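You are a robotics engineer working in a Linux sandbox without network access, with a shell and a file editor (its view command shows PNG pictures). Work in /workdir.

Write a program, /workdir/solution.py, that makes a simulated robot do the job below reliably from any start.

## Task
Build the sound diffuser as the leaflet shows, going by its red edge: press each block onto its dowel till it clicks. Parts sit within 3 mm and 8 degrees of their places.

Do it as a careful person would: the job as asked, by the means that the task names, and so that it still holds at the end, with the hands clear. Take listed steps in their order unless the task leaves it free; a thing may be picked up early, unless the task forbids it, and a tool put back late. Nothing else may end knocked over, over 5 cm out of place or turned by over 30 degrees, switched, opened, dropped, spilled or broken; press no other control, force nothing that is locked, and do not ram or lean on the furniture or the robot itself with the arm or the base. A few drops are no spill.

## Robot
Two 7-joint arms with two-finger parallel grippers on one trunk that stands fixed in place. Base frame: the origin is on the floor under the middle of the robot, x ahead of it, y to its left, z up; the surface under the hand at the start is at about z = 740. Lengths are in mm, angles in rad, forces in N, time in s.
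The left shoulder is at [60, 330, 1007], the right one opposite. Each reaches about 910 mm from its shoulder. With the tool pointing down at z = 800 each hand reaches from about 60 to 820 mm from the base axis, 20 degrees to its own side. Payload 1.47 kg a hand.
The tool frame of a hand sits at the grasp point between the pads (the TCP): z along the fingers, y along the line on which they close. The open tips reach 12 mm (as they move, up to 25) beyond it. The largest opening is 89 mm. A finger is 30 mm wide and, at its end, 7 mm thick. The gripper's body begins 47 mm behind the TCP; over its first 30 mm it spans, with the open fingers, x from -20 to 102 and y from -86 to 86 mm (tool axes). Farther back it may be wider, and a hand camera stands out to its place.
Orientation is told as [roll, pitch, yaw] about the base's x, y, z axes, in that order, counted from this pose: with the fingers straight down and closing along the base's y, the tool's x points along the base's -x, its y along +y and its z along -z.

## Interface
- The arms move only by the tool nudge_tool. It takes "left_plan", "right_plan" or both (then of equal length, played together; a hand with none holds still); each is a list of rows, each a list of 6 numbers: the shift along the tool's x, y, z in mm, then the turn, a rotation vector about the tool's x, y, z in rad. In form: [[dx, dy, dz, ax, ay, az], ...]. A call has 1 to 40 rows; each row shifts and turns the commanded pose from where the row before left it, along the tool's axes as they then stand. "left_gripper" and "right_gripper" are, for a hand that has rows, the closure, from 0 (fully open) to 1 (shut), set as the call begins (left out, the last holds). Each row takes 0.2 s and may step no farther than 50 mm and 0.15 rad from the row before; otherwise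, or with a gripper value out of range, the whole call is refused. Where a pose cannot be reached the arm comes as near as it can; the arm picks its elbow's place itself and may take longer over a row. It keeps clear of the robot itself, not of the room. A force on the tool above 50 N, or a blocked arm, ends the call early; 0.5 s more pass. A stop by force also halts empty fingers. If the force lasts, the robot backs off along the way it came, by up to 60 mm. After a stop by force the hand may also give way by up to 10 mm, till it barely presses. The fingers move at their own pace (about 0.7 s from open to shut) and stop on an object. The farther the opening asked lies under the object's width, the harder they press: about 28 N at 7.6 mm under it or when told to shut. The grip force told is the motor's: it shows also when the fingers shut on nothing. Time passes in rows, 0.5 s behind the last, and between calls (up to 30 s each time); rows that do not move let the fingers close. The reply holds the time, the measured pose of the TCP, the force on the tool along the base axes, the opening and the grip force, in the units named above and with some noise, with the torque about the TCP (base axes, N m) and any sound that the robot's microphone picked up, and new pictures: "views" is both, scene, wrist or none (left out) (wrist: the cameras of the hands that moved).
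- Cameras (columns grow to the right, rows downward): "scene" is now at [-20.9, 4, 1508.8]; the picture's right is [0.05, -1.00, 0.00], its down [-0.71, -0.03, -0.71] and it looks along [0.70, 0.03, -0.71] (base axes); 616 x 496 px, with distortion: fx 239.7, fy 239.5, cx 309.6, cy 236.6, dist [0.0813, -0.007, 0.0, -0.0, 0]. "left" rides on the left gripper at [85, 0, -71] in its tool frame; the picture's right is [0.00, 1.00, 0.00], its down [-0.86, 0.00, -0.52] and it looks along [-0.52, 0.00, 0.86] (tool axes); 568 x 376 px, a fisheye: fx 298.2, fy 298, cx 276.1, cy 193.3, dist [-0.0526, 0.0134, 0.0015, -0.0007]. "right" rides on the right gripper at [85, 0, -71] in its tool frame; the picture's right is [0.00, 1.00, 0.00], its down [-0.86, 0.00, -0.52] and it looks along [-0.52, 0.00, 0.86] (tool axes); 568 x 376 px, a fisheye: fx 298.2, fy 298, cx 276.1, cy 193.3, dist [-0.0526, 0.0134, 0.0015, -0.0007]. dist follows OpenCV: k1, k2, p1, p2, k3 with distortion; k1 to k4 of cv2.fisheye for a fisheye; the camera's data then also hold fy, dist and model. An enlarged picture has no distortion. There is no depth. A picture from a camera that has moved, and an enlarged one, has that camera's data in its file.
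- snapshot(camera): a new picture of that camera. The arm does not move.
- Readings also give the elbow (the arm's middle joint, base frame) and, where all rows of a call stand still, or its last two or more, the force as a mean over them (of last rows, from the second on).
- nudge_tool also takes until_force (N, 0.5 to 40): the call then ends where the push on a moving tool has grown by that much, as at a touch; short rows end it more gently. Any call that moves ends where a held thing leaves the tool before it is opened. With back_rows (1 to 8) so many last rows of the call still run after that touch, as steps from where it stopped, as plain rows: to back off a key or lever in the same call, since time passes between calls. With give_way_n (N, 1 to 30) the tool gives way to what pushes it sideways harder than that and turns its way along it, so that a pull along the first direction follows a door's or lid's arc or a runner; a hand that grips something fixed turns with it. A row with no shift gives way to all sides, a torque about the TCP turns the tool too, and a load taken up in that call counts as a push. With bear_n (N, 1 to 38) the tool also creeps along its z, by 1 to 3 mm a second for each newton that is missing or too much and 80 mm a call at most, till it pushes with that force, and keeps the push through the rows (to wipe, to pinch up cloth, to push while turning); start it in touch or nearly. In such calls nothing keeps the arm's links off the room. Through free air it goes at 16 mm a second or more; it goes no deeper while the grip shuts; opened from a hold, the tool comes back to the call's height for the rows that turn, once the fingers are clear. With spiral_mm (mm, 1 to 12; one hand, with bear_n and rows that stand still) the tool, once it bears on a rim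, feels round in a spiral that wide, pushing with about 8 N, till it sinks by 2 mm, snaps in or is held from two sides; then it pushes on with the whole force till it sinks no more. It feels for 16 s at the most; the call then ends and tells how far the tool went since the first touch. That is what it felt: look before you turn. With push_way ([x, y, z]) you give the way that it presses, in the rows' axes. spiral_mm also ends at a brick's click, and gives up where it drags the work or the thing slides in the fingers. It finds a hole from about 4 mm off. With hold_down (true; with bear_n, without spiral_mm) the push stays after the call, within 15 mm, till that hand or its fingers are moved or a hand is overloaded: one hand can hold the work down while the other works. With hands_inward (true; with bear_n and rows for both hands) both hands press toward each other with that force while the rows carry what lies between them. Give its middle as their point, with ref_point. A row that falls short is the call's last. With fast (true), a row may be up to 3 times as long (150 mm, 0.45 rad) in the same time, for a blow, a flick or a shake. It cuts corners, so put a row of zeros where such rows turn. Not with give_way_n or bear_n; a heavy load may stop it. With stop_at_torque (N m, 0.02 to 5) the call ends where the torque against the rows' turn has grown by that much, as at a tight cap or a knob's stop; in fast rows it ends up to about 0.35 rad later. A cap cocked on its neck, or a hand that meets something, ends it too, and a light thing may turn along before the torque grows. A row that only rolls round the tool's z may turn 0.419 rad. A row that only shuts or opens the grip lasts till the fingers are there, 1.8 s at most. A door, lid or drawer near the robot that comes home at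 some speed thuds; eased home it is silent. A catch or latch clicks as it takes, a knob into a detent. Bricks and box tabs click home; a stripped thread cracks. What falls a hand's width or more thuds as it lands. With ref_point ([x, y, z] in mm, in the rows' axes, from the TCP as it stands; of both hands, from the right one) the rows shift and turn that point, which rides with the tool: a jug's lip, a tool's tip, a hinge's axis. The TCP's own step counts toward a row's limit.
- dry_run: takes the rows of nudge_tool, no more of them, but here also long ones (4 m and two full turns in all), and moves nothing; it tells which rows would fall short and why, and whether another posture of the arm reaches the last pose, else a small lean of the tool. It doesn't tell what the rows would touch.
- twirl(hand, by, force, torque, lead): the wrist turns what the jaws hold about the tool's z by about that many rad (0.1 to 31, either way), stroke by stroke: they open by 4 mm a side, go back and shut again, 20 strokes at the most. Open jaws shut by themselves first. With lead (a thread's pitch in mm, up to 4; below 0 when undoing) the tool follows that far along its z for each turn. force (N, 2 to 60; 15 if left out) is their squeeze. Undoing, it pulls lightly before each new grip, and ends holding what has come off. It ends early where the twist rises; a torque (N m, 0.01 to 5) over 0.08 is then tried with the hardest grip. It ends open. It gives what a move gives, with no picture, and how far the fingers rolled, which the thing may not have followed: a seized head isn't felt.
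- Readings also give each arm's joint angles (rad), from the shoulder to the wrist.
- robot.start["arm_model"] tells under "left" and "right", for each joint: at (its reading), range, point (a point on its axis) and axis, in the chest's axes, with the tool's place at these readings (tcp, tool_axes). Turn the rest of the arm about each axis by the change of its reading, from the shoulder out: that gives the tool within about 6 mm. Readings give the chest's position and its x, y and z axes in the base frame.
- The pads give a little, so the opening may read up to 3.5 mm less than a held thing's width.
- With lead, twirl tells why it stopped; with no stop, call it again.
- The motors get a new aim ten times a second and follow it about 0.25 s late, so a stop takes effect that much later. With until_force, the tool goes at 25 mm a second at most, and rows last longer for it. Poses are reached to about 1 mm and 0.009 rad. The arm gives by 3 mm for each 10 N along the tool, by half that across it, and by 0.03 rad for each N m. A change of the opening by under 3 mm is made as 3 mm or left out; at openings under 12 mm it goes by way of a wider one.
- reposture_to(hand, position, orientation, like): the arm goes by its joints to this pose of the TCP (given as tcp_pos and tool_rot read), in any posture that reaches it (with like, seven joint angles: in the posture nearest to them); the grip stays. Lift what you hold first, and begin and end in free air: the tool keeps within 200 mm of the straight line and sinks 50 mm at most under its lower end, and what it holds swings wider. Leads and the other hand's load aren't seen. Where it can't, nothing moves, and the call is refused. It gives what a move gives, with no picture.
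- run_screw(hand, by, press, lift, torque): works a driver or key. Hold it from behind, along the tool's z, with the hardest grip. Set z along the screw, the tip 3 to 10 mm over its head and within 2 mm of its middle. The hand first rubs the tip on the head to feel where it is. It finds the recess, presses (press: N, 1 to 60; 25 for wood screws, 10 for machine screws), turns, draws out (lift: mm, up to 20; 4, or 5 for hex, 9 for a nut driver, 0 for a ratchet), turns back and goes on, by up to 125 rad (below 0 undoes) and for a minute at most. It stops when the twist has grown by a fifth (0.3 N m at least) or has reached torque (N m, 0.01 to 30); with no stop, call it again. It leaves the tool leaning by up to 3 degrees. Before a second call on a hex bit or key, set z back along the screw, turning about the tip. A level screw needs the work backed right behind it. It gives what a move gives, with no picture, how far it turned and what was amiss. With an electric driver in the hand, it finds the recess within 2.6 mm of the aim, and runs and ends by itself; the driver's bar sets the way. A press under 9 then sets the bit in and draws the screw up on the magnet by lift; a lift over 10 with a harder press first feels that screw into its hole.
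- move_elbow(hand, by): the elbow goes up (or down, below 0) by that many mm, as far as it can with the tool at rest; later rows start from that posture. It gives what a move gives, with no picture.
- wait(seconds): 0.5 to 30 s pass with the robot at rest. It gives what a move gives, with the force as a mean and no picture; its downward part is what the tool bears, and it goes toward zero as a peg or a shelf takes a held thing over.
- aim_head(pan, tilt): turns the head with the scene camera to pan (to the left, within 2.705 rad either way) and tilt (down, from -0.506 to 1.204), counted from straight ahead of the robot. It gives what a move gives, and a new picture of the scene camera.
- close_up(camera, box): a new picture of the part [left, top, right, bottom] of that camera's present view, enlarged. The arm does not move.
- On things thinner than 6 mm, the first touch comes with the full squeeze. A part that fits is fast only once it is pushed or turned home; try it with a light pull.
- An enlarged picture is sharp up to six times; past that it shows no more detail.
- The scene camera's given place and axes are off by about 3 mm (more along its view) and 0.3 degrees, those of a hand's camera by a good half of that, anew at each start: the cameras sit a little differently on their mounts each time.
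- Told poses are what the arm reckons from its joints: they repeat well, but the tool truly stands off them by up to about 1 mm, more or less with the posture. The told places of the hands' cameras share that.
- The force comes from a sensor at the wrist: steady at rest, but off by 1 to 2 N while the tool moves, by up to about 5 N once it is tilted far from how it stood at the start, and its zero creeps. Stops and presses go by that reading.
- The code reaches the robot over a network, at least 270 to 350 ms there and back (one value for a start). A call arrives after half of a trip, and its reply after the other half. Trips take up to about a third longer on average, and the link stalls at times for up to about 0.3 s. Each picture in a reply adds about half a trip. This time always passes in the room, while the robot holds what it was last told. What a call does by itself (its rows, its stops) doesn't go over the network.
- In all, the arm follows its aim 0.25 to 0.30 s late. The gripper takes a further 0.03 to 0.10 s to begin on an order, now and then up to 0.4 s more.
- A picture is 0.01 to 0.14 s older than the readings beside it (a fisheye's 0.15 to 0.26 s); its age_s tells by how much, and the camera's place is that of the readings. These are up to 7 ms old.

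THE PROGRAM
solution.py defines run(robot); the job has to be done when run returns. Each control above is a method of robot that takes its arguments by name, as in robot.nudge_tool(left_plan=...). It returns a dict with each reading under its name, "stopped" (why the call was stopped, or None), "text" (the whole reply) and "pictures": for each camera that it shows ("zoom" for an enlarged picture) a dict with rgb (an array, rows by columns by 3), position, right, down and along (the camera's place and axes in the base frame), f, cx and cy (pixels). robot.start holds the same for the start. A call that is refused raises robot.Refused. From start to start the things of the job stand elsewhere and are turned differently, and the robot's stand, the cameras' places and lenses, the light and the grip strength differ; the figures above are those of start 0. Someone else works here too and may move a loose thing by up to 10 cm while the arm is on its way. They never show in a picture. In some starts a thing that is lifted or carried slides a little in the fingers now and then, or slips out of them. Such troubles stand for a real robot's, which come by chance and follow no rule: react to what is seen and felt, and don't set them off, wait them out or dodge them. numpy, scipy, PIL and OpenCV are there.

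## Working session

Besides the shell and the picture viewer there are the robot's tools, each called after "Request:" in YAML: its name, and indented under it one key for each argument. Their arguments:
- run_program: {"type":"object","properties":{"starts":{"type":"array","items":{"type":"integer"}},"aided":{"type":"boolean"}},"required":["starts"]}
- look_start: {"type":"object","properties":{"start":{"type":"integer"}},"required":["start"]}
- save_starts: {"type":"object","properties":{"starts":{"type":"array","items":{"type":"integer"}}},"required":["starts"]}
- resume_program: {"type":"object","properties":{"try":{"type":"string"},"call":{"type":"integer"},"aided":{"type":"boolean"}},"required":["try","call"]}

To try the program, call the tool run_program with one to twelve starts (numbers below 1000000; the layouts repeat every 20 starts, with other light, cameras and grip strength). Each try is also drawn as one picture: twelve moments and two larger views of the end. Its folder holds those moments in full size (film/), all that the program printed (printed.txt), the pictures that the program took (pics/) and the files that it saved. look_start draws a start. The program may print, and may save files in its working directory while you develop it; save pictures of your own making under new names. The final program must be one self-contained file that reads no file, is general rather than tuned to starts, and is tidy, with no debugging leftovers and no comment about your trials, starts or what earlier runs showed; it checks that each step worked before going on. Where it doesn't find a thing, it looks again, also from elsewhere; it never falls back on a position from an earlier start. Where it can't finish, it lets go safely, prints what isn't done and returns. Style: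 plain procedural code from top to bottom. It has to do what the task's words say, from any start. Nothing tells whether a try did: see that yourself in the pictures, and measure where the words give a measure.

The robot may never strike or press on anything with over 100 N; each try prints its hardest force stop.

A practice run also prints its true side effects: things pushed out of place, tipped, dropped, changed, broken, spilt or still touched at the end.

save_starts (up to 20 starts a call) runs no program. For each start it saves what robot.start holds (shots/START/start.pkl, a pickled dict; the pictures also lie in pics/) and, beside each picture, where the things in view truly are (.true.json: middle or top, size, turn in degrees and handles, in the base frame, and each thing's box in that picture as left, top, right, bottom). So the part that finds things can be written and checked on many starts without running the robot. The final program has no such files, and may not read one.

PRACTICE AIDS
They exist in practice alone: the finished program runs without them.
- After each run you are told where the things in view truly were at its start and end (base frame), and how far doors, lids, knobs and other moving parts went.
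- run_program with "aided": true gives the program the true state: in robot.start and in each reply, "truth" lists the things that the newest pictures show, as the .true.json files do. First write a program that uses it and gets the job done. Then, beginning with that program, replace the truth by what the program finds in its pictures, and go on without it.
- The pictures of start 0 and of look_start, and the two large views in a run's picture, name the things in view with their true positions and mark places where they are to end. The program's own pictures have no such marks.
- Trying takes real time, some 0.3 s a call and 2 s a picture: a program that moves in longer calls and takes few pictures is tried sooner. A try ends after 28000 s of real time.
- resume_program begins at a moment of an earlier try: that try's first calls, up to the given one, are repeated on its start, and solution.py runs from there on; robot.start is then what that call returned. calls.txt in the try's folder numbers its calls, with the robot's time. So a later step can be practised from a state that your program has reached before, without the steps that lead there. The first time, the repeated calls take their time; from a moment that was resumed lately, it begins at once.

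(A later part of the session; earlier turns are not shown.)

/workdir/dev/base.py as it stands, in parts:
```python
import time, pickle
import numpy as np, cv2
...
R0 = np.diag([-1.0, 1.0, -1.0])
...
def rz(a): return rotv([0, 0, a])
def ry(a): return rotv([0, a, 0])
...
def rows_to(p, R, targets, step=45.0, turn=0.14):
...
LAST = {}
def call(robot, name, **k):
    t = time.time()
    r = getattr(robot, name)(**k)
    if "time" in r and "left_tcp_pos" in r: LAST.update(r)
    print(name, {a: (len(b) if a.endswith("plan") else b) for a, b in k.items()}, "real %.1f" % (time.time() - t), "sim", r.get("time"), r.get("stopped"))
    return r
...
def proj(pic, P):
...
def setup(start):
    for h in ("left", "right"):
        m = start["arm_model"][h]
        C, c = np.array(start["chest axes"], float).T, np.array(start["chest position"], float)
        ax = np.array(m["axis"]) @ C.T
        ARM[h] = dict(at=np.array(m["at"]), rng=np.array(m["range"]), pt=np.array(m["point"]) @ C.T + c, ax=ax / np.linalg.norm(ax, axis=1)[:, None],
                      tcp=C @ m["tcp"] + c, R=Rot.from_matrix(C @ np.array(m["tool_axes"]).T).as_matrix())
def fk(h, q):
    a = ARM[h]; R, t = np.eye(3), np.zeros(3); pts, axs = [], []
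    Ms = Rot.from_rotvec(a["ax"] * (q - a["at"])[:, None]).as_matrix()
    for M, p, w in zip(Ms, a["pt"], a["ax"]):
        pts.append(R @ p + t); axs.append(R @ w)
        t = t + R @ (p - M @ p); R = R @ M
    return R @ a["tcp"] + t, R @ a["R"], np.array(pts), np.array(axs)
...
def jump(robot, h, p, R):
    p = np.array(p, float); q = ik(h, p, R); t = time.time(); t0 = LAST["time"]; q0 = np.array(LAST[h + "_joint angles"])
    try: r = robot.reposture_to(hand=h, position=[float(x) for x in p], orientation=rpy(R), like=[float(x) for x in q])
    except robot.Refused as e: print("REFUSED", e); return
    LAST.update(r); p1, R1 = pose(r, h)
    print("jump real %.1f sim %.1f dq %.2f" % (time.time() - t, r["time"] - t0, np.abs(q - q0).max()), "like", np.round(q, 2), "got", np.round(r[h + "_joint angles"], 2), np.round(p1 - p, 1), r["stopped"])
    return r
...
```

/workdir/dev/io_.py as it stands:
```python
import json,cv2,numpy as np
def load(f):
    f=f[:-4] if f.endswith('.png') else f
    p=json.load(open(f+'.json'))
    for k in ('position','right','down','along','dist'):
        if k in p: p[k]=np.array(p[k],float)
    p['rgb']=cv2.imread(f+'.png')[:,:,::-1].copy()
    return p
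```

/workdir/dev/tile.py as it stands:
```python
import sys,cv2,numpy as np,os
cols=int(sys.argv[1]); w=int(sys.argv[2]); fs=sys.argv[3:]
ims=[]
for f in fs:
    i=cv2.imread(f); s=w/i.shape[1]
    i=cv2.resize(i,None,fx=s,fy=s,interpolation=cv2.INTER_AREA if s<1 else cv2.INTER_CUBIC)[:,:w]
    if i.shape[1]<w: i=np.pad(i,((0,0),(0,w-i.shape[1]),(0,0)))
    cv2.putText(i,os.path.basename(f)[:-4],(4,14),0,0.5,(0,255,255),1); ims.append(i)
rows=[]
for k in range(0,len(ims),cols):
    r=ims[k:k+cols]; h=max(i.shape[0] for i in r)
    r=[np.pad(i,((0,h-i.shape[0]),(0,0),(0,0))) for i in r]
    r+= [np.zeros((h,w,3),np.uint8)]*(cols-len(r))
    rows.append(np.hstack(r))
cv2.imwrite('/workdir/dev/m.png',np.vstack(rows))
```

```bash
cd /workdir
sed -i 's/^import time, pickle/import time, pickle, builtins\nLOG = open("log.txt", "w") if __name__ != "base" else None\ndef print(*a): builtins.print(*a, file=LOG, flush=True)/' dev/base.py
cat dev/base.py > solution.py; cat >> solution.py <<'EOF'
def run(robot):
    LAST.update(robot.start); setup(robot.start)
    T = robot.start["truth"]
    pan = np.array([t for t in T if "panel" in t["name"]][0]["centre"])
    def park(h, s): jump(robot, h, [330, 600 * s, 1050], rz(np.pi + 0.8 * s) @ R0)
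    park("left", 1); park("right", -1)
    S = call(robot, "aim_head", pan=0, tilt=0.8)["pictures"]["scene"]
    for P, half in (([700, 250, 760], 60), ([700, -250, 760], 60), ([650, 0, 760], 60), ([980, 150, 830], 62)):
        u, v = proj(S, P)
        call(robot, "close_up", camera="scene", box=[int(u - half * 1.24), int(v - half), int(u + half * 1.24), int(v + half)])
    for h, s in (("left", 1), ("right", -1)):
        for y in (340, 130):
            jump(robot, h, [650, y * s + pan[1], 960], rz(np.pi) @ ry(0.25) @ R0)
            call(robot, "snapshot", camera=h)
        P = pan * [1, 1, 0] + [-20, 20 * s, 900]
        az = np.arctan2(P[1] - 330 * s, P[0] - 60)
        for a in (-1.9, 0, 1.9):
            jump(robot, h, P, rz(np.pi + az + a) @ R0)
            call(robot, "snapshot", camera=h)
            call(robot, "close_up", camera=h, box=[96, 8, 456, 368])
        if h == "right" and int(round(robot.start["left_tcp_pos"][0])) == 378:
            q = np.array(LAST["right_joint angles"])
            for j in (6, 5, 4, 0):
                for d in [0.02, 0] + [0.002] * 3 + [-0.002] * 7 + [0] * 2 + [0.001] * 10:
                    p0, Ra = fk(h, q)[:2]; q[j] += d; p1, Rb = fk(h, q)[:2]
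                    r = robot.nudge_tool(right_plan=rows_to(p0, Ra, [(p1, Rb)])); LAST.update(r)
                    print("J", j, d, np.round((np.array(r["right_joint angles"]) - q) * 1000).astype(int))
        park(h, s)
    pickle.dump(robot.start["truth"], open("truth.pkl", "wb"))
EOF
```

```text
(no output)
```

Request:
run_program:
  starts: [0,21,22,24,26,29,30,32,33,38]
  aided: true

```text
start 0: the program ran to its end; ended at 160 s after 131 calls; force stops 0; side effects: none; picture: runs/007_start0/film.png
truly, at the start (base frame, mm): diffuser backing panel middle [616.0, -50.0, 765.0], turned -90.0 degrees; tall diffuser block middle [815.0, 156.0, 771.0], turned -71.0 degrees; tall diffuser block middle [796.0, -227.0, 771.0], turned 73.0 degrees; tall diffuser block middle [759.0, 182.0, 804.0], turned -90.0 degrees; tall diffuser block middle [790.0, -301.0, 771.0], turned -81.0 degrees; high diffuser block middle [705.0, 111.0, 771.0], turned 31.0 degrees; high diffuser block middle [729.0, -214.0, 771.0], turned -94.0 degrees; high diffuser block middle [731.0, 241.0, 771.0], turned -70.0 degrees; high diffuser block middle [674.0, -308.0, 771.0], turned 109.0 degrees; low diffuser block middle [651.0, -379.0, 771.0], turned 176.0 degrees; low diffuser block middle [739.0, 319.0, 771.0], turned 70.0 degrees; low diffuser block middle [575.0, 117.0, 771.0], turned 36.0 degrees; low diffuser block middle [610.0, -224.0, 771.0], turned -148.0 degrees; short diffuser block middle [592.0, 224.0, 767.0], turned 80.0 degrees; short diffuser block middle [575.0, -285.0, 767.0], turned 170.0 degrees; short diffuser block middle [626.0, 286.0, 767.0], turned -178.0 degrees
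truly, at the end (base frame, mm): diffuser backing panel middle [616.0, -50.0, 765.0], turned -90.0 degrees; tall diffuser block middle [815.0, 156.0, 771.0], turned -71.0 degrees; tall diffuser block middle [796.0, -227.0, 771.0], turned 73.0 degrees; tall diffuser block middle [759.0, 182.0, 804.0], turned -90.0 degrees; tall diffuser block middle [790.0, -301.0, 771.0], turned -81.0 degrees; high diffuser block middle [705.0, 111.0, 771.0], turned 31.0 degrees; high diffuser block middle [729.0, -214.0, 771.0], turned -94.0 degrees; high diffuser block middle [731.0, 241.0, 771.0], turned -70.0 degrees; high diffuser block middle [674.0, -308.0, 771.0], turned 109.0 degrees; low diffuser block middle [651.0, -379.0, 771.0], turned 176.0 degrees; low diffuser block middle [739.0, 319.0, 771.0], turned 70.0 degrees; low diffuser block middle [575.0, 117.0, 771.0], turned 36.0 degrees; low diffuser block middle [610.0, -224.0, 771.0], turned -148.0 degrees; short diffuser block middle [592.0, 224.0, 767.0], turned 80.0 degrees; short diffuser block middle [575.0, -285.0, 767.0], turned 170.0 degrees; short diffuser block middle [626.0, 286.0, 767.0], turned -178.0 degrees

start 21: the program ran to its end; ended at 57 s after 35 calls; force stops 0; side effects: none; picture: runs/007_start21/film.png
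truly, at the start (base frame, mm): diffuser backing panel middle [617.0, -94.0, 765.0], turned -91.0 degrees; tall diffuser block middle [816.0, 76.0, 771.0], turned -1.0 degrees; tall diffuser block middle [738.0, -178.0, 771.0], turned -94.0 degrees; tall diffuser block middle [813.0, 162.0, 771.0], turned -6.0 degrees; tall diffuser block middle [756.0, -328.0, 804.0], turned -91.0 degrees; high diffuser block middle [686.0, 65.0, 792.0], turned -91.0 degrees; high diffuser block middle [687.0, -239.0, 771.0], turned 155.0 degrees; high diffuser block middle [687.0, 137.0, 792.0], turned -91.0 degrees; high diffuser block middle [693.0, -329.0, 771.0], turned -15.0 degrees; low diffuser block middle [636.0, -398.0, 771.0], turned -1.0 degrees; low diffuser block middle [673.0, 241.0, 771.0], turned 26.0 degrees; low diffuser block middle [611.0, 66.0, 779.0], turned -91.0 degrees; low diffuser block middle [607.0, -254.0, 779.0], turned -91.0 degrees; short diffuser block middle [573.0, 159.0, 767.0], turned 127.0 degrees; short diffuser block middle [600.0, -339.0, 767.0], turned -124.0 degrees; short diffuser block middle [570.0, 252.0, 767.0], turned 43.0 degrees
truly, at the end (base frame, mm): diffuser backing panel middle [617.0, -94.0, 765.0], turned -91.0 degrees; tall diffuser block middle [816.0, 76.0, 771.0], turned -1.0 degrees; tall diffuser block middle [738.0, -178.0, 771.0], turned -94.0 degrees; tall diffuser block middle [813.0, 162.0, 771.0], turned -6.0 degrees; tall diffuser block middle [756.0, -328.0, 804.0], turned -91.0 degrees; high diffuser block middle [686.0, 65.0, 792.0], turned -91.0 degrees; high diffuser block middle [687.0, -239.0, 771.0], turned 155.0 degrees; high diffuser block middle [687.0, 137.0, 792.0], turned -91.0 degrees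; high diffuser block middle [693.0, -329.0, 771.0], turned -15.0 degrees; low diffuser block middle [636.0, -398.0, 771.0], turned -1.0 degrees; low diffuser block middle [673.0, 241.0, 771.0], turned 26.0 degrees; low diffuser block middle [611.0, 66.0, 779.0], turned -91.0 degrees; low diffuser block middle [607.0, -254.0, 779.0], turned -91.0 degrees; short diffuser block middle [573.0, 159.0, 767.0], turned 127.0 degrees; short diffuser block middle [600.0, -339.0, 767.0], turned -124.0 degrees; short diffuser block middle [570.0, 252.0, 767.0], turned 43.0 degrees

start 22: the program ran to its end; ended at 56 s after 35 calls; force stops 0; side effects: none; picture: runs/007_start22/film.png
truly, at the start (base frame, mm): diffuser backing panel middle [616.0, -100.0, 765.0], turned -90.0 degrees; tall diffuser block middle [820.0, 18.0, 771.0], turned 11.0 degrees; tall diffuser block middle [790.0, -265.0, 771.0], turned 81.0 degrees; tall diffuser block middle [782.0, 112.0, 771.0], turned -92.0 degrees; tall diffuser block middle [779.0, -351.0, 771.0], turned -73.0 degrees; high diffuser block middle [703.0, 68.0, 771.0], turned -69.0 degrees; high diffuser block middle [703.0, -271.0, 771.0], turned -90.0 degrees; high diffuser block middle [684.0, 132.0, 792.0], turned -90.0 degrees; high diffuser block middle [684.0, -332.0, 792.0], turned -90.0 degrees; low diffuser block middle [678.0, -449.0, 771.0], turned 156.0 degrees; low diffuser block middle [684.0, 204.0, 779.0], turned -90.0 degrees; low diffuser block middle [609.0, 60.0, 779.0], turned -90.0 degrees; low diffuser block middle [609.0, -260.0, 779.0], turned -90.0 degrees; short diffuser block middle [589.0, 123.0, 767.0], turned 81.0 degrees; short diffuser block middle [597.0, -384.0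, 767.0], turned -99.0 degrees; short diffuser block middle [631.0, 264.0, 767.0], turned -131.0 degrees
truly, at the end (base frame, mm): diffuser backing panel middle [616.0, -100.0, 765.0], turned -90.0 degrees; tall diffuser block middle [820.0, 18.0, 771.0], turned 11.0 degrees; tall diffuser block middle [790.0, -265.0, 771.0], turned 81.0 degrees; tall diffuser block middle [782.0, 112.0, 771.0], turned -92.0 degrees; tall diffuser block middle [779.0, -351.0, 771.0], turned -73.0 degrees; high diffuser block middle [703.0, 68.0, 771.0], turned -69.0 degrees; high diffuser block middle [703.0, -271.0, 771.0], turned -90.0 degrees; high diffuser block middle [684.0, 132.0, 792.0], turned -90.0 degrees; high diffuser block middle [684.0, -332.0, 792.0], turned -90.0 degrees; low diffuser block middle [678.0, -449.0, 771.0], turned 156.0 degrees; low diffuser block middle [684.0, 204.0, 779.0], turned -90.0 degrees; low diffuser block middle [609.0, 60.0, 779.0], turned -90.0 degrees; low diffuser block middle [609.0, -260.0, 779.0], turned -90.0 degrees; short diffuser block middle [589.0, 123.0, 767.0], turned 81.0 degrees; short diffuser block middle [597.0, -384.0, 767.0], turned -99.0 degrees; short diffuser block middle [631.0, 264.0, 767.0], turned -131.0 degrees

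start 24: the program ran to its end; ended at 50 s after 35 calls; force stops 0; side effects: none; picture: runs/007_start24/film.png
truly, at the start (base frame, mm): diffuser backing panel middle [616.0, -50.0, 765.0], turned -90.0 degrees; tall diffuser block middle [759.0, 110.0, 804.0], turned -90.0 degrees; tall diffuser block middle [759.0, -210.0, 804.0], turned -90.0 degrees; tall diffuser block middle [772.0, 197.0, 771.0], turned -72.0 degrees; tall diffuser block middle [791.0, -275.0, 771.0], turned -98.0 degrees; high diffuser block middle [682.0, 127.0, 771.0], turned -171.0 degrees; high diffuser block middle [734.0, -132.0, 771.0], turned -91.0 degrees; high diffuser block middle [684.0, 182.0, 792.0], turned -90.0 degrees; high diffuser block middle [684.0, -227.0, 771.0], turned -159.0 degrees; low diffuser block middle [742.0, -379.0, 771.0], turned 160.0 degrees; low diffuser block middle [677.0, 304.0, 771.0], turned 160.0 degrees; low diffuser block middle [572.0, 120.0, 771.0], turned 88.0 degrees; low diffuser block middle [609.0, -210.0, 779.0], turned -90.0 degrees; short diffuser block middle [563.0, 185.0, 767.0], turned 162.0 degrees; short diffuser block middle [603.0, -268.0, 767.0], turned 112.0 degrees; short diffuser block middle [533.0, 283.0, 767.0], turned -154.0 degrees
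truly, at the end (base frame, mm): diffuser backing panel middle [616.0, -50.0, 765.0], turned -90.0 degrees; tall diffuser block middle [759.0, 110.0, 804.0], turned -90.0 degrees; tall diffuser block middle [759.0, -210.0, 804.0], turned -90.0 degrees; tall diffuser block middle [772.0, 197.0, 771.0], turned -72.0 degrees; tall diffuser block middle [791.0, -275.0, 771.0], turned -98.0 degrees; high diffuser block middle [682.0, 127.0, 771.0], turned -171.0 degrees; high diffuser block middle [734.0, -132.0, 771.0], turned -91.0 degrees; high diffuser block middle [684.0, 182.0, 792.0], turned -90.0 degrees; high diffuser block middle [684.0, -227.0, 771.0], turned -159.0 degrees; low diffuser block middle [742.0, -379.0, 771.0], turned 160.0 degrees; low diffuser block middle [677.0, 304.0, 771.0], turned 160.0 degrees; low diffuser block middle [572.0, 120.0, 771.0], turned 88.0 degrees; low diffuser block middle [609.0, -210.0, 779.0], turned -90.0 degrees; short diffuser block middle [563.0, 185.0, 767.0], turned 162.0 degrees; short diffuser block middle [603.0, -268.0, 767.0], turned 112.0 degrees; short diffuser block middle [533.0, 283.0, 767.0], turned -154.0 degrees

start 26: the program ran to its end; ended at 53 s after 35 calls; force stops 0; side effects: none; picture: runs/007_start26/film.png
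truly, at the start (base frame, mm): diffuser backing panel middle [596.0, 2.0, 765.0], turned -25.0 degrees; tall diffuser block middle [762.0, 167.0, 804.0], turned -90.0 degrees; tall diffuser block middle [792.0, -152.0, 771.0], turned -94.0 degrees; tall diffuser block middle [789.0, 275.0, 771.0], turned -92.0 degrees; tall diffuser block middle [759.0, -225.0, 804.0], turned -90.0 degrees; high diffuser block middle [655.0, 173.0, 771.0], turned 178.0 degrees; high diffuser block middle [674.0, -171.0, 771.0], turned -6.0 degrees; high diffuser block middle [688.0, 239.0, 792.0], turned -90.0 degrees; high diffuser block middle [684.0, -225.0, 792.0], turned -90.0 degrees; low diffuser block middle [624.0, -314.0, 771.0], turned 83.0 degrees; low diffuser block middle [718.0, 326.0, 771.0], turned -176.0 degrees; low diffuser block middle [566.0, 175.0, 771.0], turned -158.0 degrees; low diffuser block middle [609.0, -152.0, 779.0], turned -90.0 degrees; short diffuser block middle [577.0, 294.0, 767.0], turned 70.0 degrees; short diffuser block middle [581.0, -244.0, 767.0], turned 16.0 degrees; short diffuser block middle [592.0, 368.0, 767.0], turned -78.0 degrees
truly, at the end (base frame, mm): diffuser backing panel middle [596.0, 2.0, 765.0], turned -25.0 degrees; tall diffuser block middle [762.0, 167.0, 804.0], turned -90.0 degrees; tall diffuser block middle [792.0, -152.0, 771.0], turned -94.0 degrees; tall diffuser block middle [789.0, 275.0, 771.0], turned -92.0 degrees; tall diffuser block middle [759.0, -225.0, 804.0], turned -90.0 degrees; high diffuser block middle [655.0, 173.0, 771.0], turned 178.0 degrees; high diffuser block middle [674.0, -171.0, 771.0], turned -6.0 degrees; high diffuser block middle [688.0, 239.0, 792.0], turned -90.0 degrees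; high diffuser block middle [684.0, -225.0, 792.0], turned -90.0 degrees; low diffuser block middle [624.0, -314.0, 771.0], turned 83.0 degrees; low diffuser block middle [718.0, 326.0, 771.0], turned -176.0 degrees; low diffuser block middle [566.0, 175.0, 771.0], turned -158.0 degrees; low diffuser block middle [609.0, -152.0, 779.0], turned -90.0 degrees; short diffuser block middle [577.0, 294.0, 767.0], turned 70.0 degrees; short diffuser block middle [581.0, -244.0, 767.0], turned 16.0 degrees; short diffuser block middle [592.0, 368.0, 767.0], turned -78.0 degrees

start 29: the program ran to its end; ended at 58 s after 35 calls; force stops 0; side effects: none; picture: runs/007_start29/film.png
truly, at the start (base frame, mm): diffuser backing panel middle [647.0, -88.0, 765.0], turned -91.0 degrees; tall diffuser block middle [824.0, 116.0, 771.0], turned -43.0 degrees; tall diffuser block middle [777.0, -223.0, 771.0], turned 55.0 degrees; tall diffuser block middle [823.0, 184.0, 771.0], turned 82.0 degrees; tall diffuser block middle [786.0, -323.0, 804.0], turned -91.0 degrees; high diffuser block middle [724.0, 85.0, 771.0], turned -18.0 degrees; high diffuser block middle [712.0, -249.0, 792.0], turned -91.0 degrees; high diffuser block middle [718.0, 143.0, 792.0], turned -91.0 degrees; high diffuser block middle [711.0, -321.0, 792.0], turned -91.0 degrees; low diffuser block middle [759.0, -388.0, 771.0], turned -125.0 degrees; low diffuser block middle [732.0, 268.0, 771.0], turned 163.0 degrees; low diffuser block middle [626.0, 83.0, 771.0], turned -6.0 degrees; low diffuser block middle [637.0, -248.0, 779.0], turned -91.0 degrees; short diffuser block middle [650.0, 156.0, 767.0], turned -42.0 degrees; short diffuser block middle [636.0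, -320.0, 767.0], turned -91.0 degrees; short diffuser block middle [587.0, 255.0, 767.0], turned -114.0 degrees
truly, at the end (base frame, mm): diffuser backing panel middle [647.0, -88.0, 765.0], turned -91.0 degrees; tall diffuser block middle [824.0, 116.0, 771.0], turned -43.0 degrees; tall diffuser block middle [777.0, -223.0, 771.0], turned 55.0 degrees; tall diffuser block middle [823.0, 184.0, 771.0], turned 82.0 degrees; tall diffuser block middle [786.0, -323.0, 804.0], turned -91.0 degrees; high diffuser block middle [724.0, 85.0, 771.0], turned -18.0 degrees; high diffuser block middle [712.0, -249.0, 792.0], turned -91.0 degrees; high diffuser block middle [718.0, 143.0, 792.0], turned -91.0 degrees; high diffuser block middle [711.0, -321.0, 792.0], turned -91.0 degrees; low diffuser block middle [759.0, -388.0, 771.0], turned -125.0 degrees; low diffuser block middle [732.0, 268.0, 771.0], turned 163.0 degrees; low diffuser block middle [626.0, 83.0, 771.0], turned -6.0 degrees; low diffuser block middle [637.0, -248.0, 779.0], turned -91.0 degrees; short diffuser block middle [650.0, 156.0, 767.0], turned -42.0 degrees; short diffuser block middle [636.0, -320.0, 767.0], turned -91.0 degrees; short diffuser block middle [587.0, 255.0, 767.0], turned -114.0 degrees

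start 30: the program ran to its end; ended at 56 s after 35 calls; force stops 0; side effects: none; picture: runs/007_start30/film.png
truly, at the start (base frame, mm): diffuser backing panel middle [595.0, -36.0, 765.0], turned -89.0 degrees; tall diffuser block middle [801.0, 45.0, 771.0], turned -2.0 degrees; tall diffuser block middle [722.0, -140.0, 771.0], turned -108.0 degrees; tall diffuser block middle [756.0, 228.0, 771.0], turned -20.0 degrees; tall diffuser block middle [770.0, -242.0, 771.0], turned -84.0 degrees; high diffuser block middle [661.0, 125.0, 792.0], turned -89.0 degrees; high diffuser block middle [664.0, -185.0, 771.0], turned 93.0 degrees; high diffuser block middle [660.0, 197.0, 792.0], turned -89.0 degrees; high diffuser block middle [648.0, -280.0, 771.0], turned 57.0 degrees; low diffuser block middle [696.0, -372.0, 771.0], turned 145.0 degrees; low diffuser block middle [699.0, 276.0, 771.0], turned -178.0 degrees; low diffuser block middle [560.0, 127.0, 771.0], turned 36.0 degrees; low diffuser block middle [560.0, -190.0, 771.0], turned 64.0 degrees; short diffuser block middle [585.0, 196.0, 767.0], turned -89.0 degrees; short diffuser block middle [571.0, -270.0, 767.0], turned 83.0 degrees; short diffuser block middle [597.0, 278.0, 767.0], turned -126.0 degrees
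truly, at the end (base frame, mm): diffuser backing panel middle [595.0, -36.0, 765.0], turned -89.0 degrees; tall diffuser block middle [801.0, 45.0, 771.0], turned -2.0 degrees; tall diffuser block middle [722.0, -140.0, 771.0], turned -108.0 degrees; tall diffuser block middle [756.0, 228.0, 771.0], turned -20.0 degrees; tall diffuser block middle [770.0, -242.0, 771.0], turned -84.0 degrees; high diffuser block middle [661.0, 125.0, 792.0], turned -89.0 degrees; high diffuser block middle [664.0, -185.0, 771.0], turned 93.0 degrees; high diffuser block middle [660.0, 197.0, 792.0], turned -89.0 degrees; high diffuser block middle [648.0, -280.0, 771.0], turned 57.0 degrees; low diffuser block middle [696.0, -372.0, 771.0], turned 145.0 degrees; low diffuser block middle [699.0, 276.0, 771.0], turned -178.0 degrees; low diffuser block middle [560.0, 127.0, 771.0], turned 36.0 degrees; low diffuser block middle [560.0, -190.0, 771.0], turned 64.0 degrees; short diffuser block middle [585.0, 196.0, 767.0], turned -89.0 degrees; short diffuser block middle [571.0, -270.0, 767.0], turned 83.0 degrees; short diffuser block middle [597.0, 278.0, 767.0], turned -126.0 degrees

start 32: the program ran to its end; ended at 54 s after 35 calls; force stops 0; side effects: none; picture: runs/007_start32/film.png
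truly, at the start (base frame, mm): diffuser backing panel middle [618.0, 1.0, 765.0], turned -6.0 degrees; tall diffuser block middle [758.0, 148.0, 771.0], turned 176.0 degrees; tall diffuser block middle [778.0, -219.0, 771.0], turned 147.0 degrees; tall diffuser block middle [749.0, 227.0, 771.0], turned 88.0 degrees; tall diffuser block middle [759.0, -271.0, 804.0], turned -91.0 degrees; high diffuser block middle [678.0, 128.0, 771.0], turned 80.0 degrees; high diffuser block middle [685.0, -199.0, 792.0], turned -91.0 degrees; high diffuser block middle [689.0, 193.0, 792.0], turned -91.0 degrees; high diffuser block middle [684.0, -271.0, 792.0], turned -91.0 degrees; low diffuser block middle [695.0, -367.0, 771.0], turned -31.0 degrees; low diffuser block middle [683.0, 318.0, 771.0], turned 141.0 degrees; low diffuser block middle [607.0, 132.0, 771.0], turned 164.0 degrees; low diffuser block middle [576.0, -219.0, 771.0], turned -89.0 degrees; short diffuser block middle [604.0, 196.0, 767.0], turned -98.0 degrees; short diffuser block middle [618.0, -311.0, 767.0], turned 24.0 degrees; short diffuser block middle [585.0, 260.0, 767.0], turned -125.0 degrees
truly, at the end (base frame, mm): diffuser backing panel middle [618.0, 1.0, 765.0], turned -6.0 degrees; tall diffuser block middle [758.0, 148.0, 771.0], turned 176.0 degrees; tall diffuser block middle [778.0, -219.0, 771.0], turned 147.0 degrees; tall diffuser block middle [749.0, 227.0, 771.0], turned 88.0 degrees; tall diffuser block middle [759.0, -271.0, 804.0], turned -91.0 degrees; high diffuser block middle [678.0, 128.0, 771.0], turned 80.0 degrees; high diffuser block middle [685.0, -199.0, 792.0], turned -91.0 degrees; high diffuser block middle [689.0, 193.0, 792.0], turned -91.0 degrees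; high diffuser block middle [684.0, -271.0, 792.0], turned -91.0 degrees; low diffuser block middle [695.0, -367.0, 771.0], turned -31.0 degrees; low diffuser block middle [683.0, 318.0, 771.0], turned 141.0 degrees; low diffuser block middle [607.0, 132.0, 771.0], turned 164.0 degrees; low diffuser block middle [576.0, -219.0, 771.0], turned -89.0 degrees; short diffuser block middle [604.0, 196.0, 767.0], turned -98.0 degrees; short diffuser block middle [618.0, -311.0, 767.0], turned 24.0 degrees; short diffuser block middle [585.0, 260.0, 767.0], turned -125.0 degrees

start 33: the program ran to its end; ended at 56 s after 35 calls; force stops 0; side effects: none; picture: runs/007_start33/film.png
truly, at the start (base frame, mm): diffuser backing panel middle [609.0, -44.0, 765.0], turned -89.0 degrees; tall diffuser block middle [802.0, 122.0, 771.0], turned -1.0 degrees; tall diffuser block middle [789.0, -90.0, 771.0], turned 80.0 degrees; tall diffuser block middle [803.0, 192.0, 771.0], turned 18.0 degrees; tall diffuser block middle [756.0, -273.0, 804.0], turned -89.0 degrees; high diffuser block middle [673.0, 117.0, 792.0], turned -89.0 degrees; high diffuser block middle [727.0, -116.0, 771.0], turned 52.0 degrees; high diffuser block middle [725.0, 217.0, 771.0], turned -180.0 degrees; high diffuser block middle [681.0, -275.0, 792.0], turned -89.0 degrees; low diffuser block middle [683.0, -347.0, 779.0], turned -89.0 degrees; low diffuser block middle [728.0, 290.0, 771.0], turned 19.0 degrees; low diffuser block middle [610.0, 130.0, 771.0], turned 120.0 degrees; low diffuser block middle [563.0, -216.0, 771.0], turned -54.0 degrees; short diffuser block middle [596.0, 188.0, 767.0], turned -89.0 degrees; short diffuser block middle [606.0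, -276.0, 767.0], turned -89.0 degrees; short diffuser block middle [557.0, 309.0, 767.0], turned 74.0 degrees
truly, at the end (base frame, mm): diffuser backing panel middle [609.0, -44.0, 765.0], turned -89.0 degrees; tall diffuser block middle [802.0, 122.0, 771.0], turned -1.0 degrees; tall diffuser block middle [789.0, -90.0, 771.0], turned 80.0 degrees; tall diffuser block middle [803.0, 192.0, 771.0], turned 18.0 degrees; tall diffuser block middle [756.0, -273.0, 804.0], turned -89.0 degrees; high diffuser block middle [673.0, 117.0, 792.0], turned -89.0 degrees; high diffuser block middle [727.0, -116.0, 771.0], turned 52.0 degrees; high diffuser block middle [725.0, 217.0, 771.0], turned -180.0 degrees; high diffuser block middle [681.0, -275.0, 792.0], turned -89.0 degrees; low diffuser block middle [683.0, -347.0, 779.0], turned -89.0 degrees; low diffuser block middle [728.0, 290.0, 771.0], turned 19.0 degrees; low diffuser block middle [610.0, 130.0, 771.0], turned 120.0 degrees; low diffuser block middle [563.0, -216.0, 771.0], turned -54.0 degrees; short diffuser block middle [596.0, 188.0, 767.0], turned -89.0 degrees; short diffuser block middle [606.0, -276.0, 767.0], turned -89.0 degrees; short diffuser block middle [557.0, 309.0, 767.0], turned 74.0 degrees

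start 38: the program ran to its end; ended at 56 s after 35 calls; force stops 0; side effects: none; picture: runs/007_start38/film.png
truly, at the start (base frame, mm): diffuser backing panel middle [586.0, -40.0, 765.0], turned 174.0 degrees; tall diffuser block middle [810.0, 74.0, 771.0], turned -47.0 degrees; tall diffuser block middle [760.0, -131.0, 771.0], turned -5.0 degrees; tall diffuser block middle [789.0, 238.0, 771.0], turned 61.0 degrees; tall diffuser block middle [760.0, -255.0, 804.0], turned -88.0 degrees; high diffuser block middle [673.0, 134.0, 792.0], turned -88.0 degrees; high diffuser block middle [683.0, -186.0, 792.0], turned -88.0 degrees; high diffuser block middle [671.0, 206.0, 792.0], turned -88.0 degrees; high diffuser block middle [685.0, -258.0, 792.0], turned -88.0 degrees; low diffuser block middle [664.0, -365.0, 771.0], turned 153.0 degrees; low diffuser block middle [670.0, 266.0, 771.0], turned -15.0 degrees; low diffuser block middle [562.0, 96.0, 771.0], turned 124.0 degrees; low diffuser block middle [587.0, -206.0, 771.0], turned -115.0 degrees; short diffuser block middle [574.0, 179.0, 767.0], turned 125.0 degrees; short diffuser block middle [614.0, -274.0, 767.0], turned -103.0 degrees; short diffuser block middle [576.0, 261.0, 767.0], turned -82.0 degrees
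truly, at the end (base frame, mm): diffuser backing panel middle [586.0, -40.0, 765.0], turned 174.0 degrees; tall diffuser block middle [810.0, 74.0, 771.0], turned -47.0 degrees; tall diffuser block middle [760.0, -131.0, 771.0], turned -5.0 degrees; tall diffuser block middle [789.0, 238.0, 771.0], turned 61.0 degrees; tall diffuser block middle [760.0, -255.0, 804.0], turned -88.0 degrees; high diffuser block middle [673.0, 134.0, 792.0], turned -88.0 degrees; high diffuser block middle [683.0, -186.0, 792.0], turned -88.0 degrees; high diffuser block middle [671.0, 206.0, 792.0], turned -88.0 degrees; high diffuser block middle [685.0, -258.0, 792.0], turned -88.0 degrees; low diffuser block middle [664.0, -365.0, 771.0], turned 153.0 degrees; low diffuser block middle [670.0, 266.0, 771.0], turned -15.0 degrees; low diffuser block middle [562.0, 96.0, 771.0], turned 124.0 degrees; low diffuser block middle [587.0, -206.0, 771.0], turned -115.0 degrees; short diffuser block middle [574.0, 179.0, 767.0], turned 125.0 degrees; short diffuser block middle [614.0, -274.0, 767.0], turned -103.0 degrees; short diffuser block middle [576.0, 261.0, 767.0], turned -82.0 degrees
```

```bash
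cd /workdir; grep -c REFUSED runs/007*/log.txt | tr '\n' ' '; grep "^J" runs/007_start0/log.txt | python3 -c "
import sys,re
cur=None
for l in sys.stdin:
    a=l.replace('[',' ').replace(']',' ').split(); j=int(a[1])
    if j!=cur: print(); print('joint',j,end=': '); cur=j
    print('%g:%s'%(float(a[2])*1000,a[3+j]),end=' ')
"; echo; ls runs/007_start21/pics/*.png | xargs -n1 basename | tr '\n' ' '
```

```text
runs/007_start0/log.txt:0 runs/007_start21/log.txt:0 runs/007_start22/log.txt:0 runs/007_start24/log.txt:0 runs/007_start26/log.txt:0 runs/007_start29/log.txt:0 runs/007_start30/log.txt:0 runs/007_start32/log.txt:0 runs/007_start33/log.txt:0 runs/007_start38/log.txt:0 
joint 6: 20:-1 0:-1 2:-3 2:4 2:2 -2:4 -2:6 -2:-1 -2:1 -2:3 -2:5 -2:7 0:7 0:7 1:6 1:5 1:4 1:3 1:2 1:1 1:0 1:-1 1:-2 1:-3 
joint 5: 20:1 0:1 2:-3 2:-7 2:-12 -2:-9 -2:-3 -2:1 -2:3 -2:6 -2:8 -2:0 0:-2 0:-2 1:-3 1:-4 1:-7 1:-8 1:5 1:4 1:2 1:1 1:0 1:-3 
joint 4: 20:1 0:-1 2:-3 2:-5 2:-7 -2:-5 -2:-3 -2:-1 -2:1 -2:3 -2:-4 -2:-2 0:-2 0:-2 1:-3 1:-4 1:-5 1:-6 1:-7 1:-2 1:-3 1:-4 1:-5 1:-6 
joint 0: 20:-10 0:-10 2:-10 2:-12 2:-12 -2:-14 -2:-12 -2:-11 -2:-11 -2:-11 -2:-11 -2:-9 0:-9 0:-9 1:-10 1:-9 1:-8 1:-9 1:-10 1:-11 1:-10 1:-11 1:-12 1:-12 
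000_left.png 000_right.png 000_scene.png 004_scene.png 005_zoom.png 006_zoom.png 007_zoom.png 008_zoom.png 010_left.png 013_left.png 016_left.png 017_zoom.png 019_left.png 020_zoom.png 023_left.png 024_zoom.png 028_right.png 031_right.png 033_right.png 034_zoom.png 037_right.png 038_zoom.png 041_right.png 042_zoom.png 
```

```bash
cd /workdir
cd runs/007_start21/pics; python3 /workdir/dev/tile.py 3 520 004_scene.png 005_zoom.png 008_zoom.png 010_left.png 013_left.png 017_zoom.png ../../007_start33/pics/028_right.png ../../007_start33/pics/031_right.png ../../007_start33/pics/038_zoom.png
```

```text
[ WARN:0@0.147] global loadsave.cpp:275 findDecoder imread_('../../007_start33/pics/031_right.png'): can't open/read file: check file path/integrity
Traceback (most recent call last):
  File "/workdir/dev/tile.py", line 5, in <module>
    i=cv2.imread(f); s=w/i.shape[1]
                         ^^^^^^^
AttributeError: 'NoneType' object has no attribute 'shape'
```

View /workdir/dev/m.png

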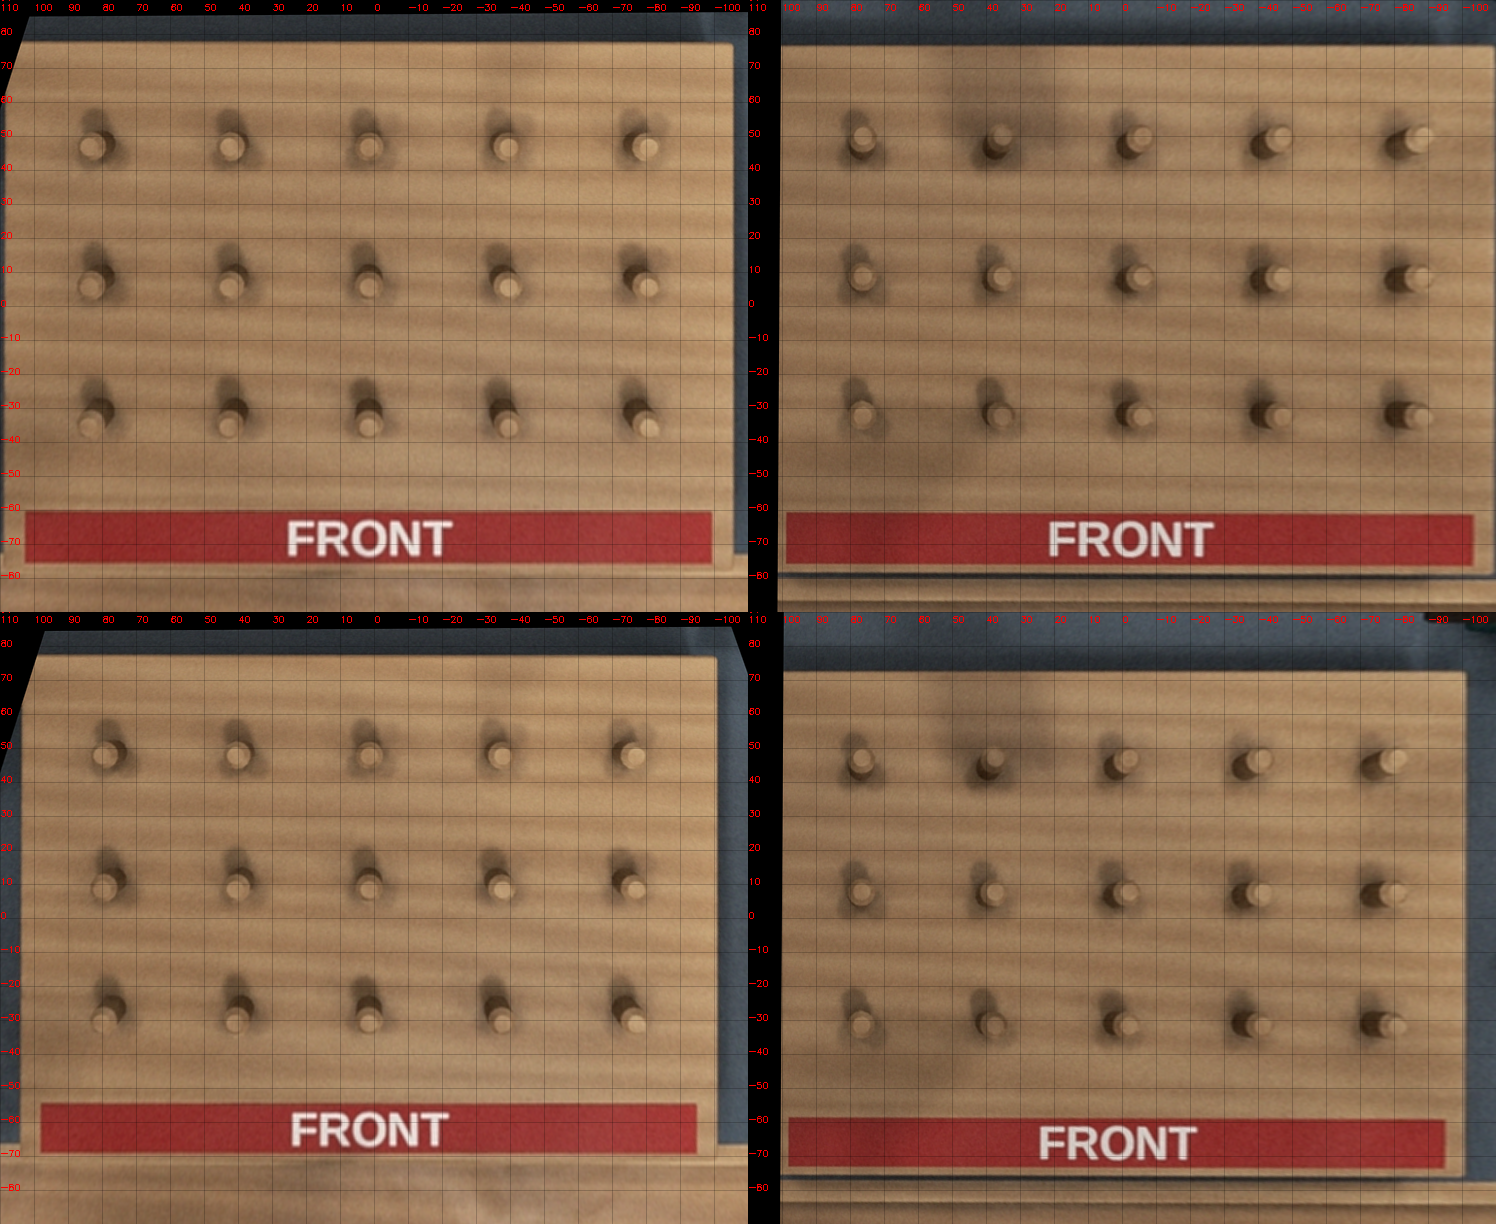

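```bash
cd /workdir; A=(runs/007_start21/pics/*.png); B=(runs/007_start33/pics/*.png); python3 dev/tile.py 3 500 ${A[3]} ${A[4]} ${A[7]} ${A[8]} ${A[9]} ${B[16]} ${A[11]} ${B[21]} ${B[23]}
```

```text
(no output)
```

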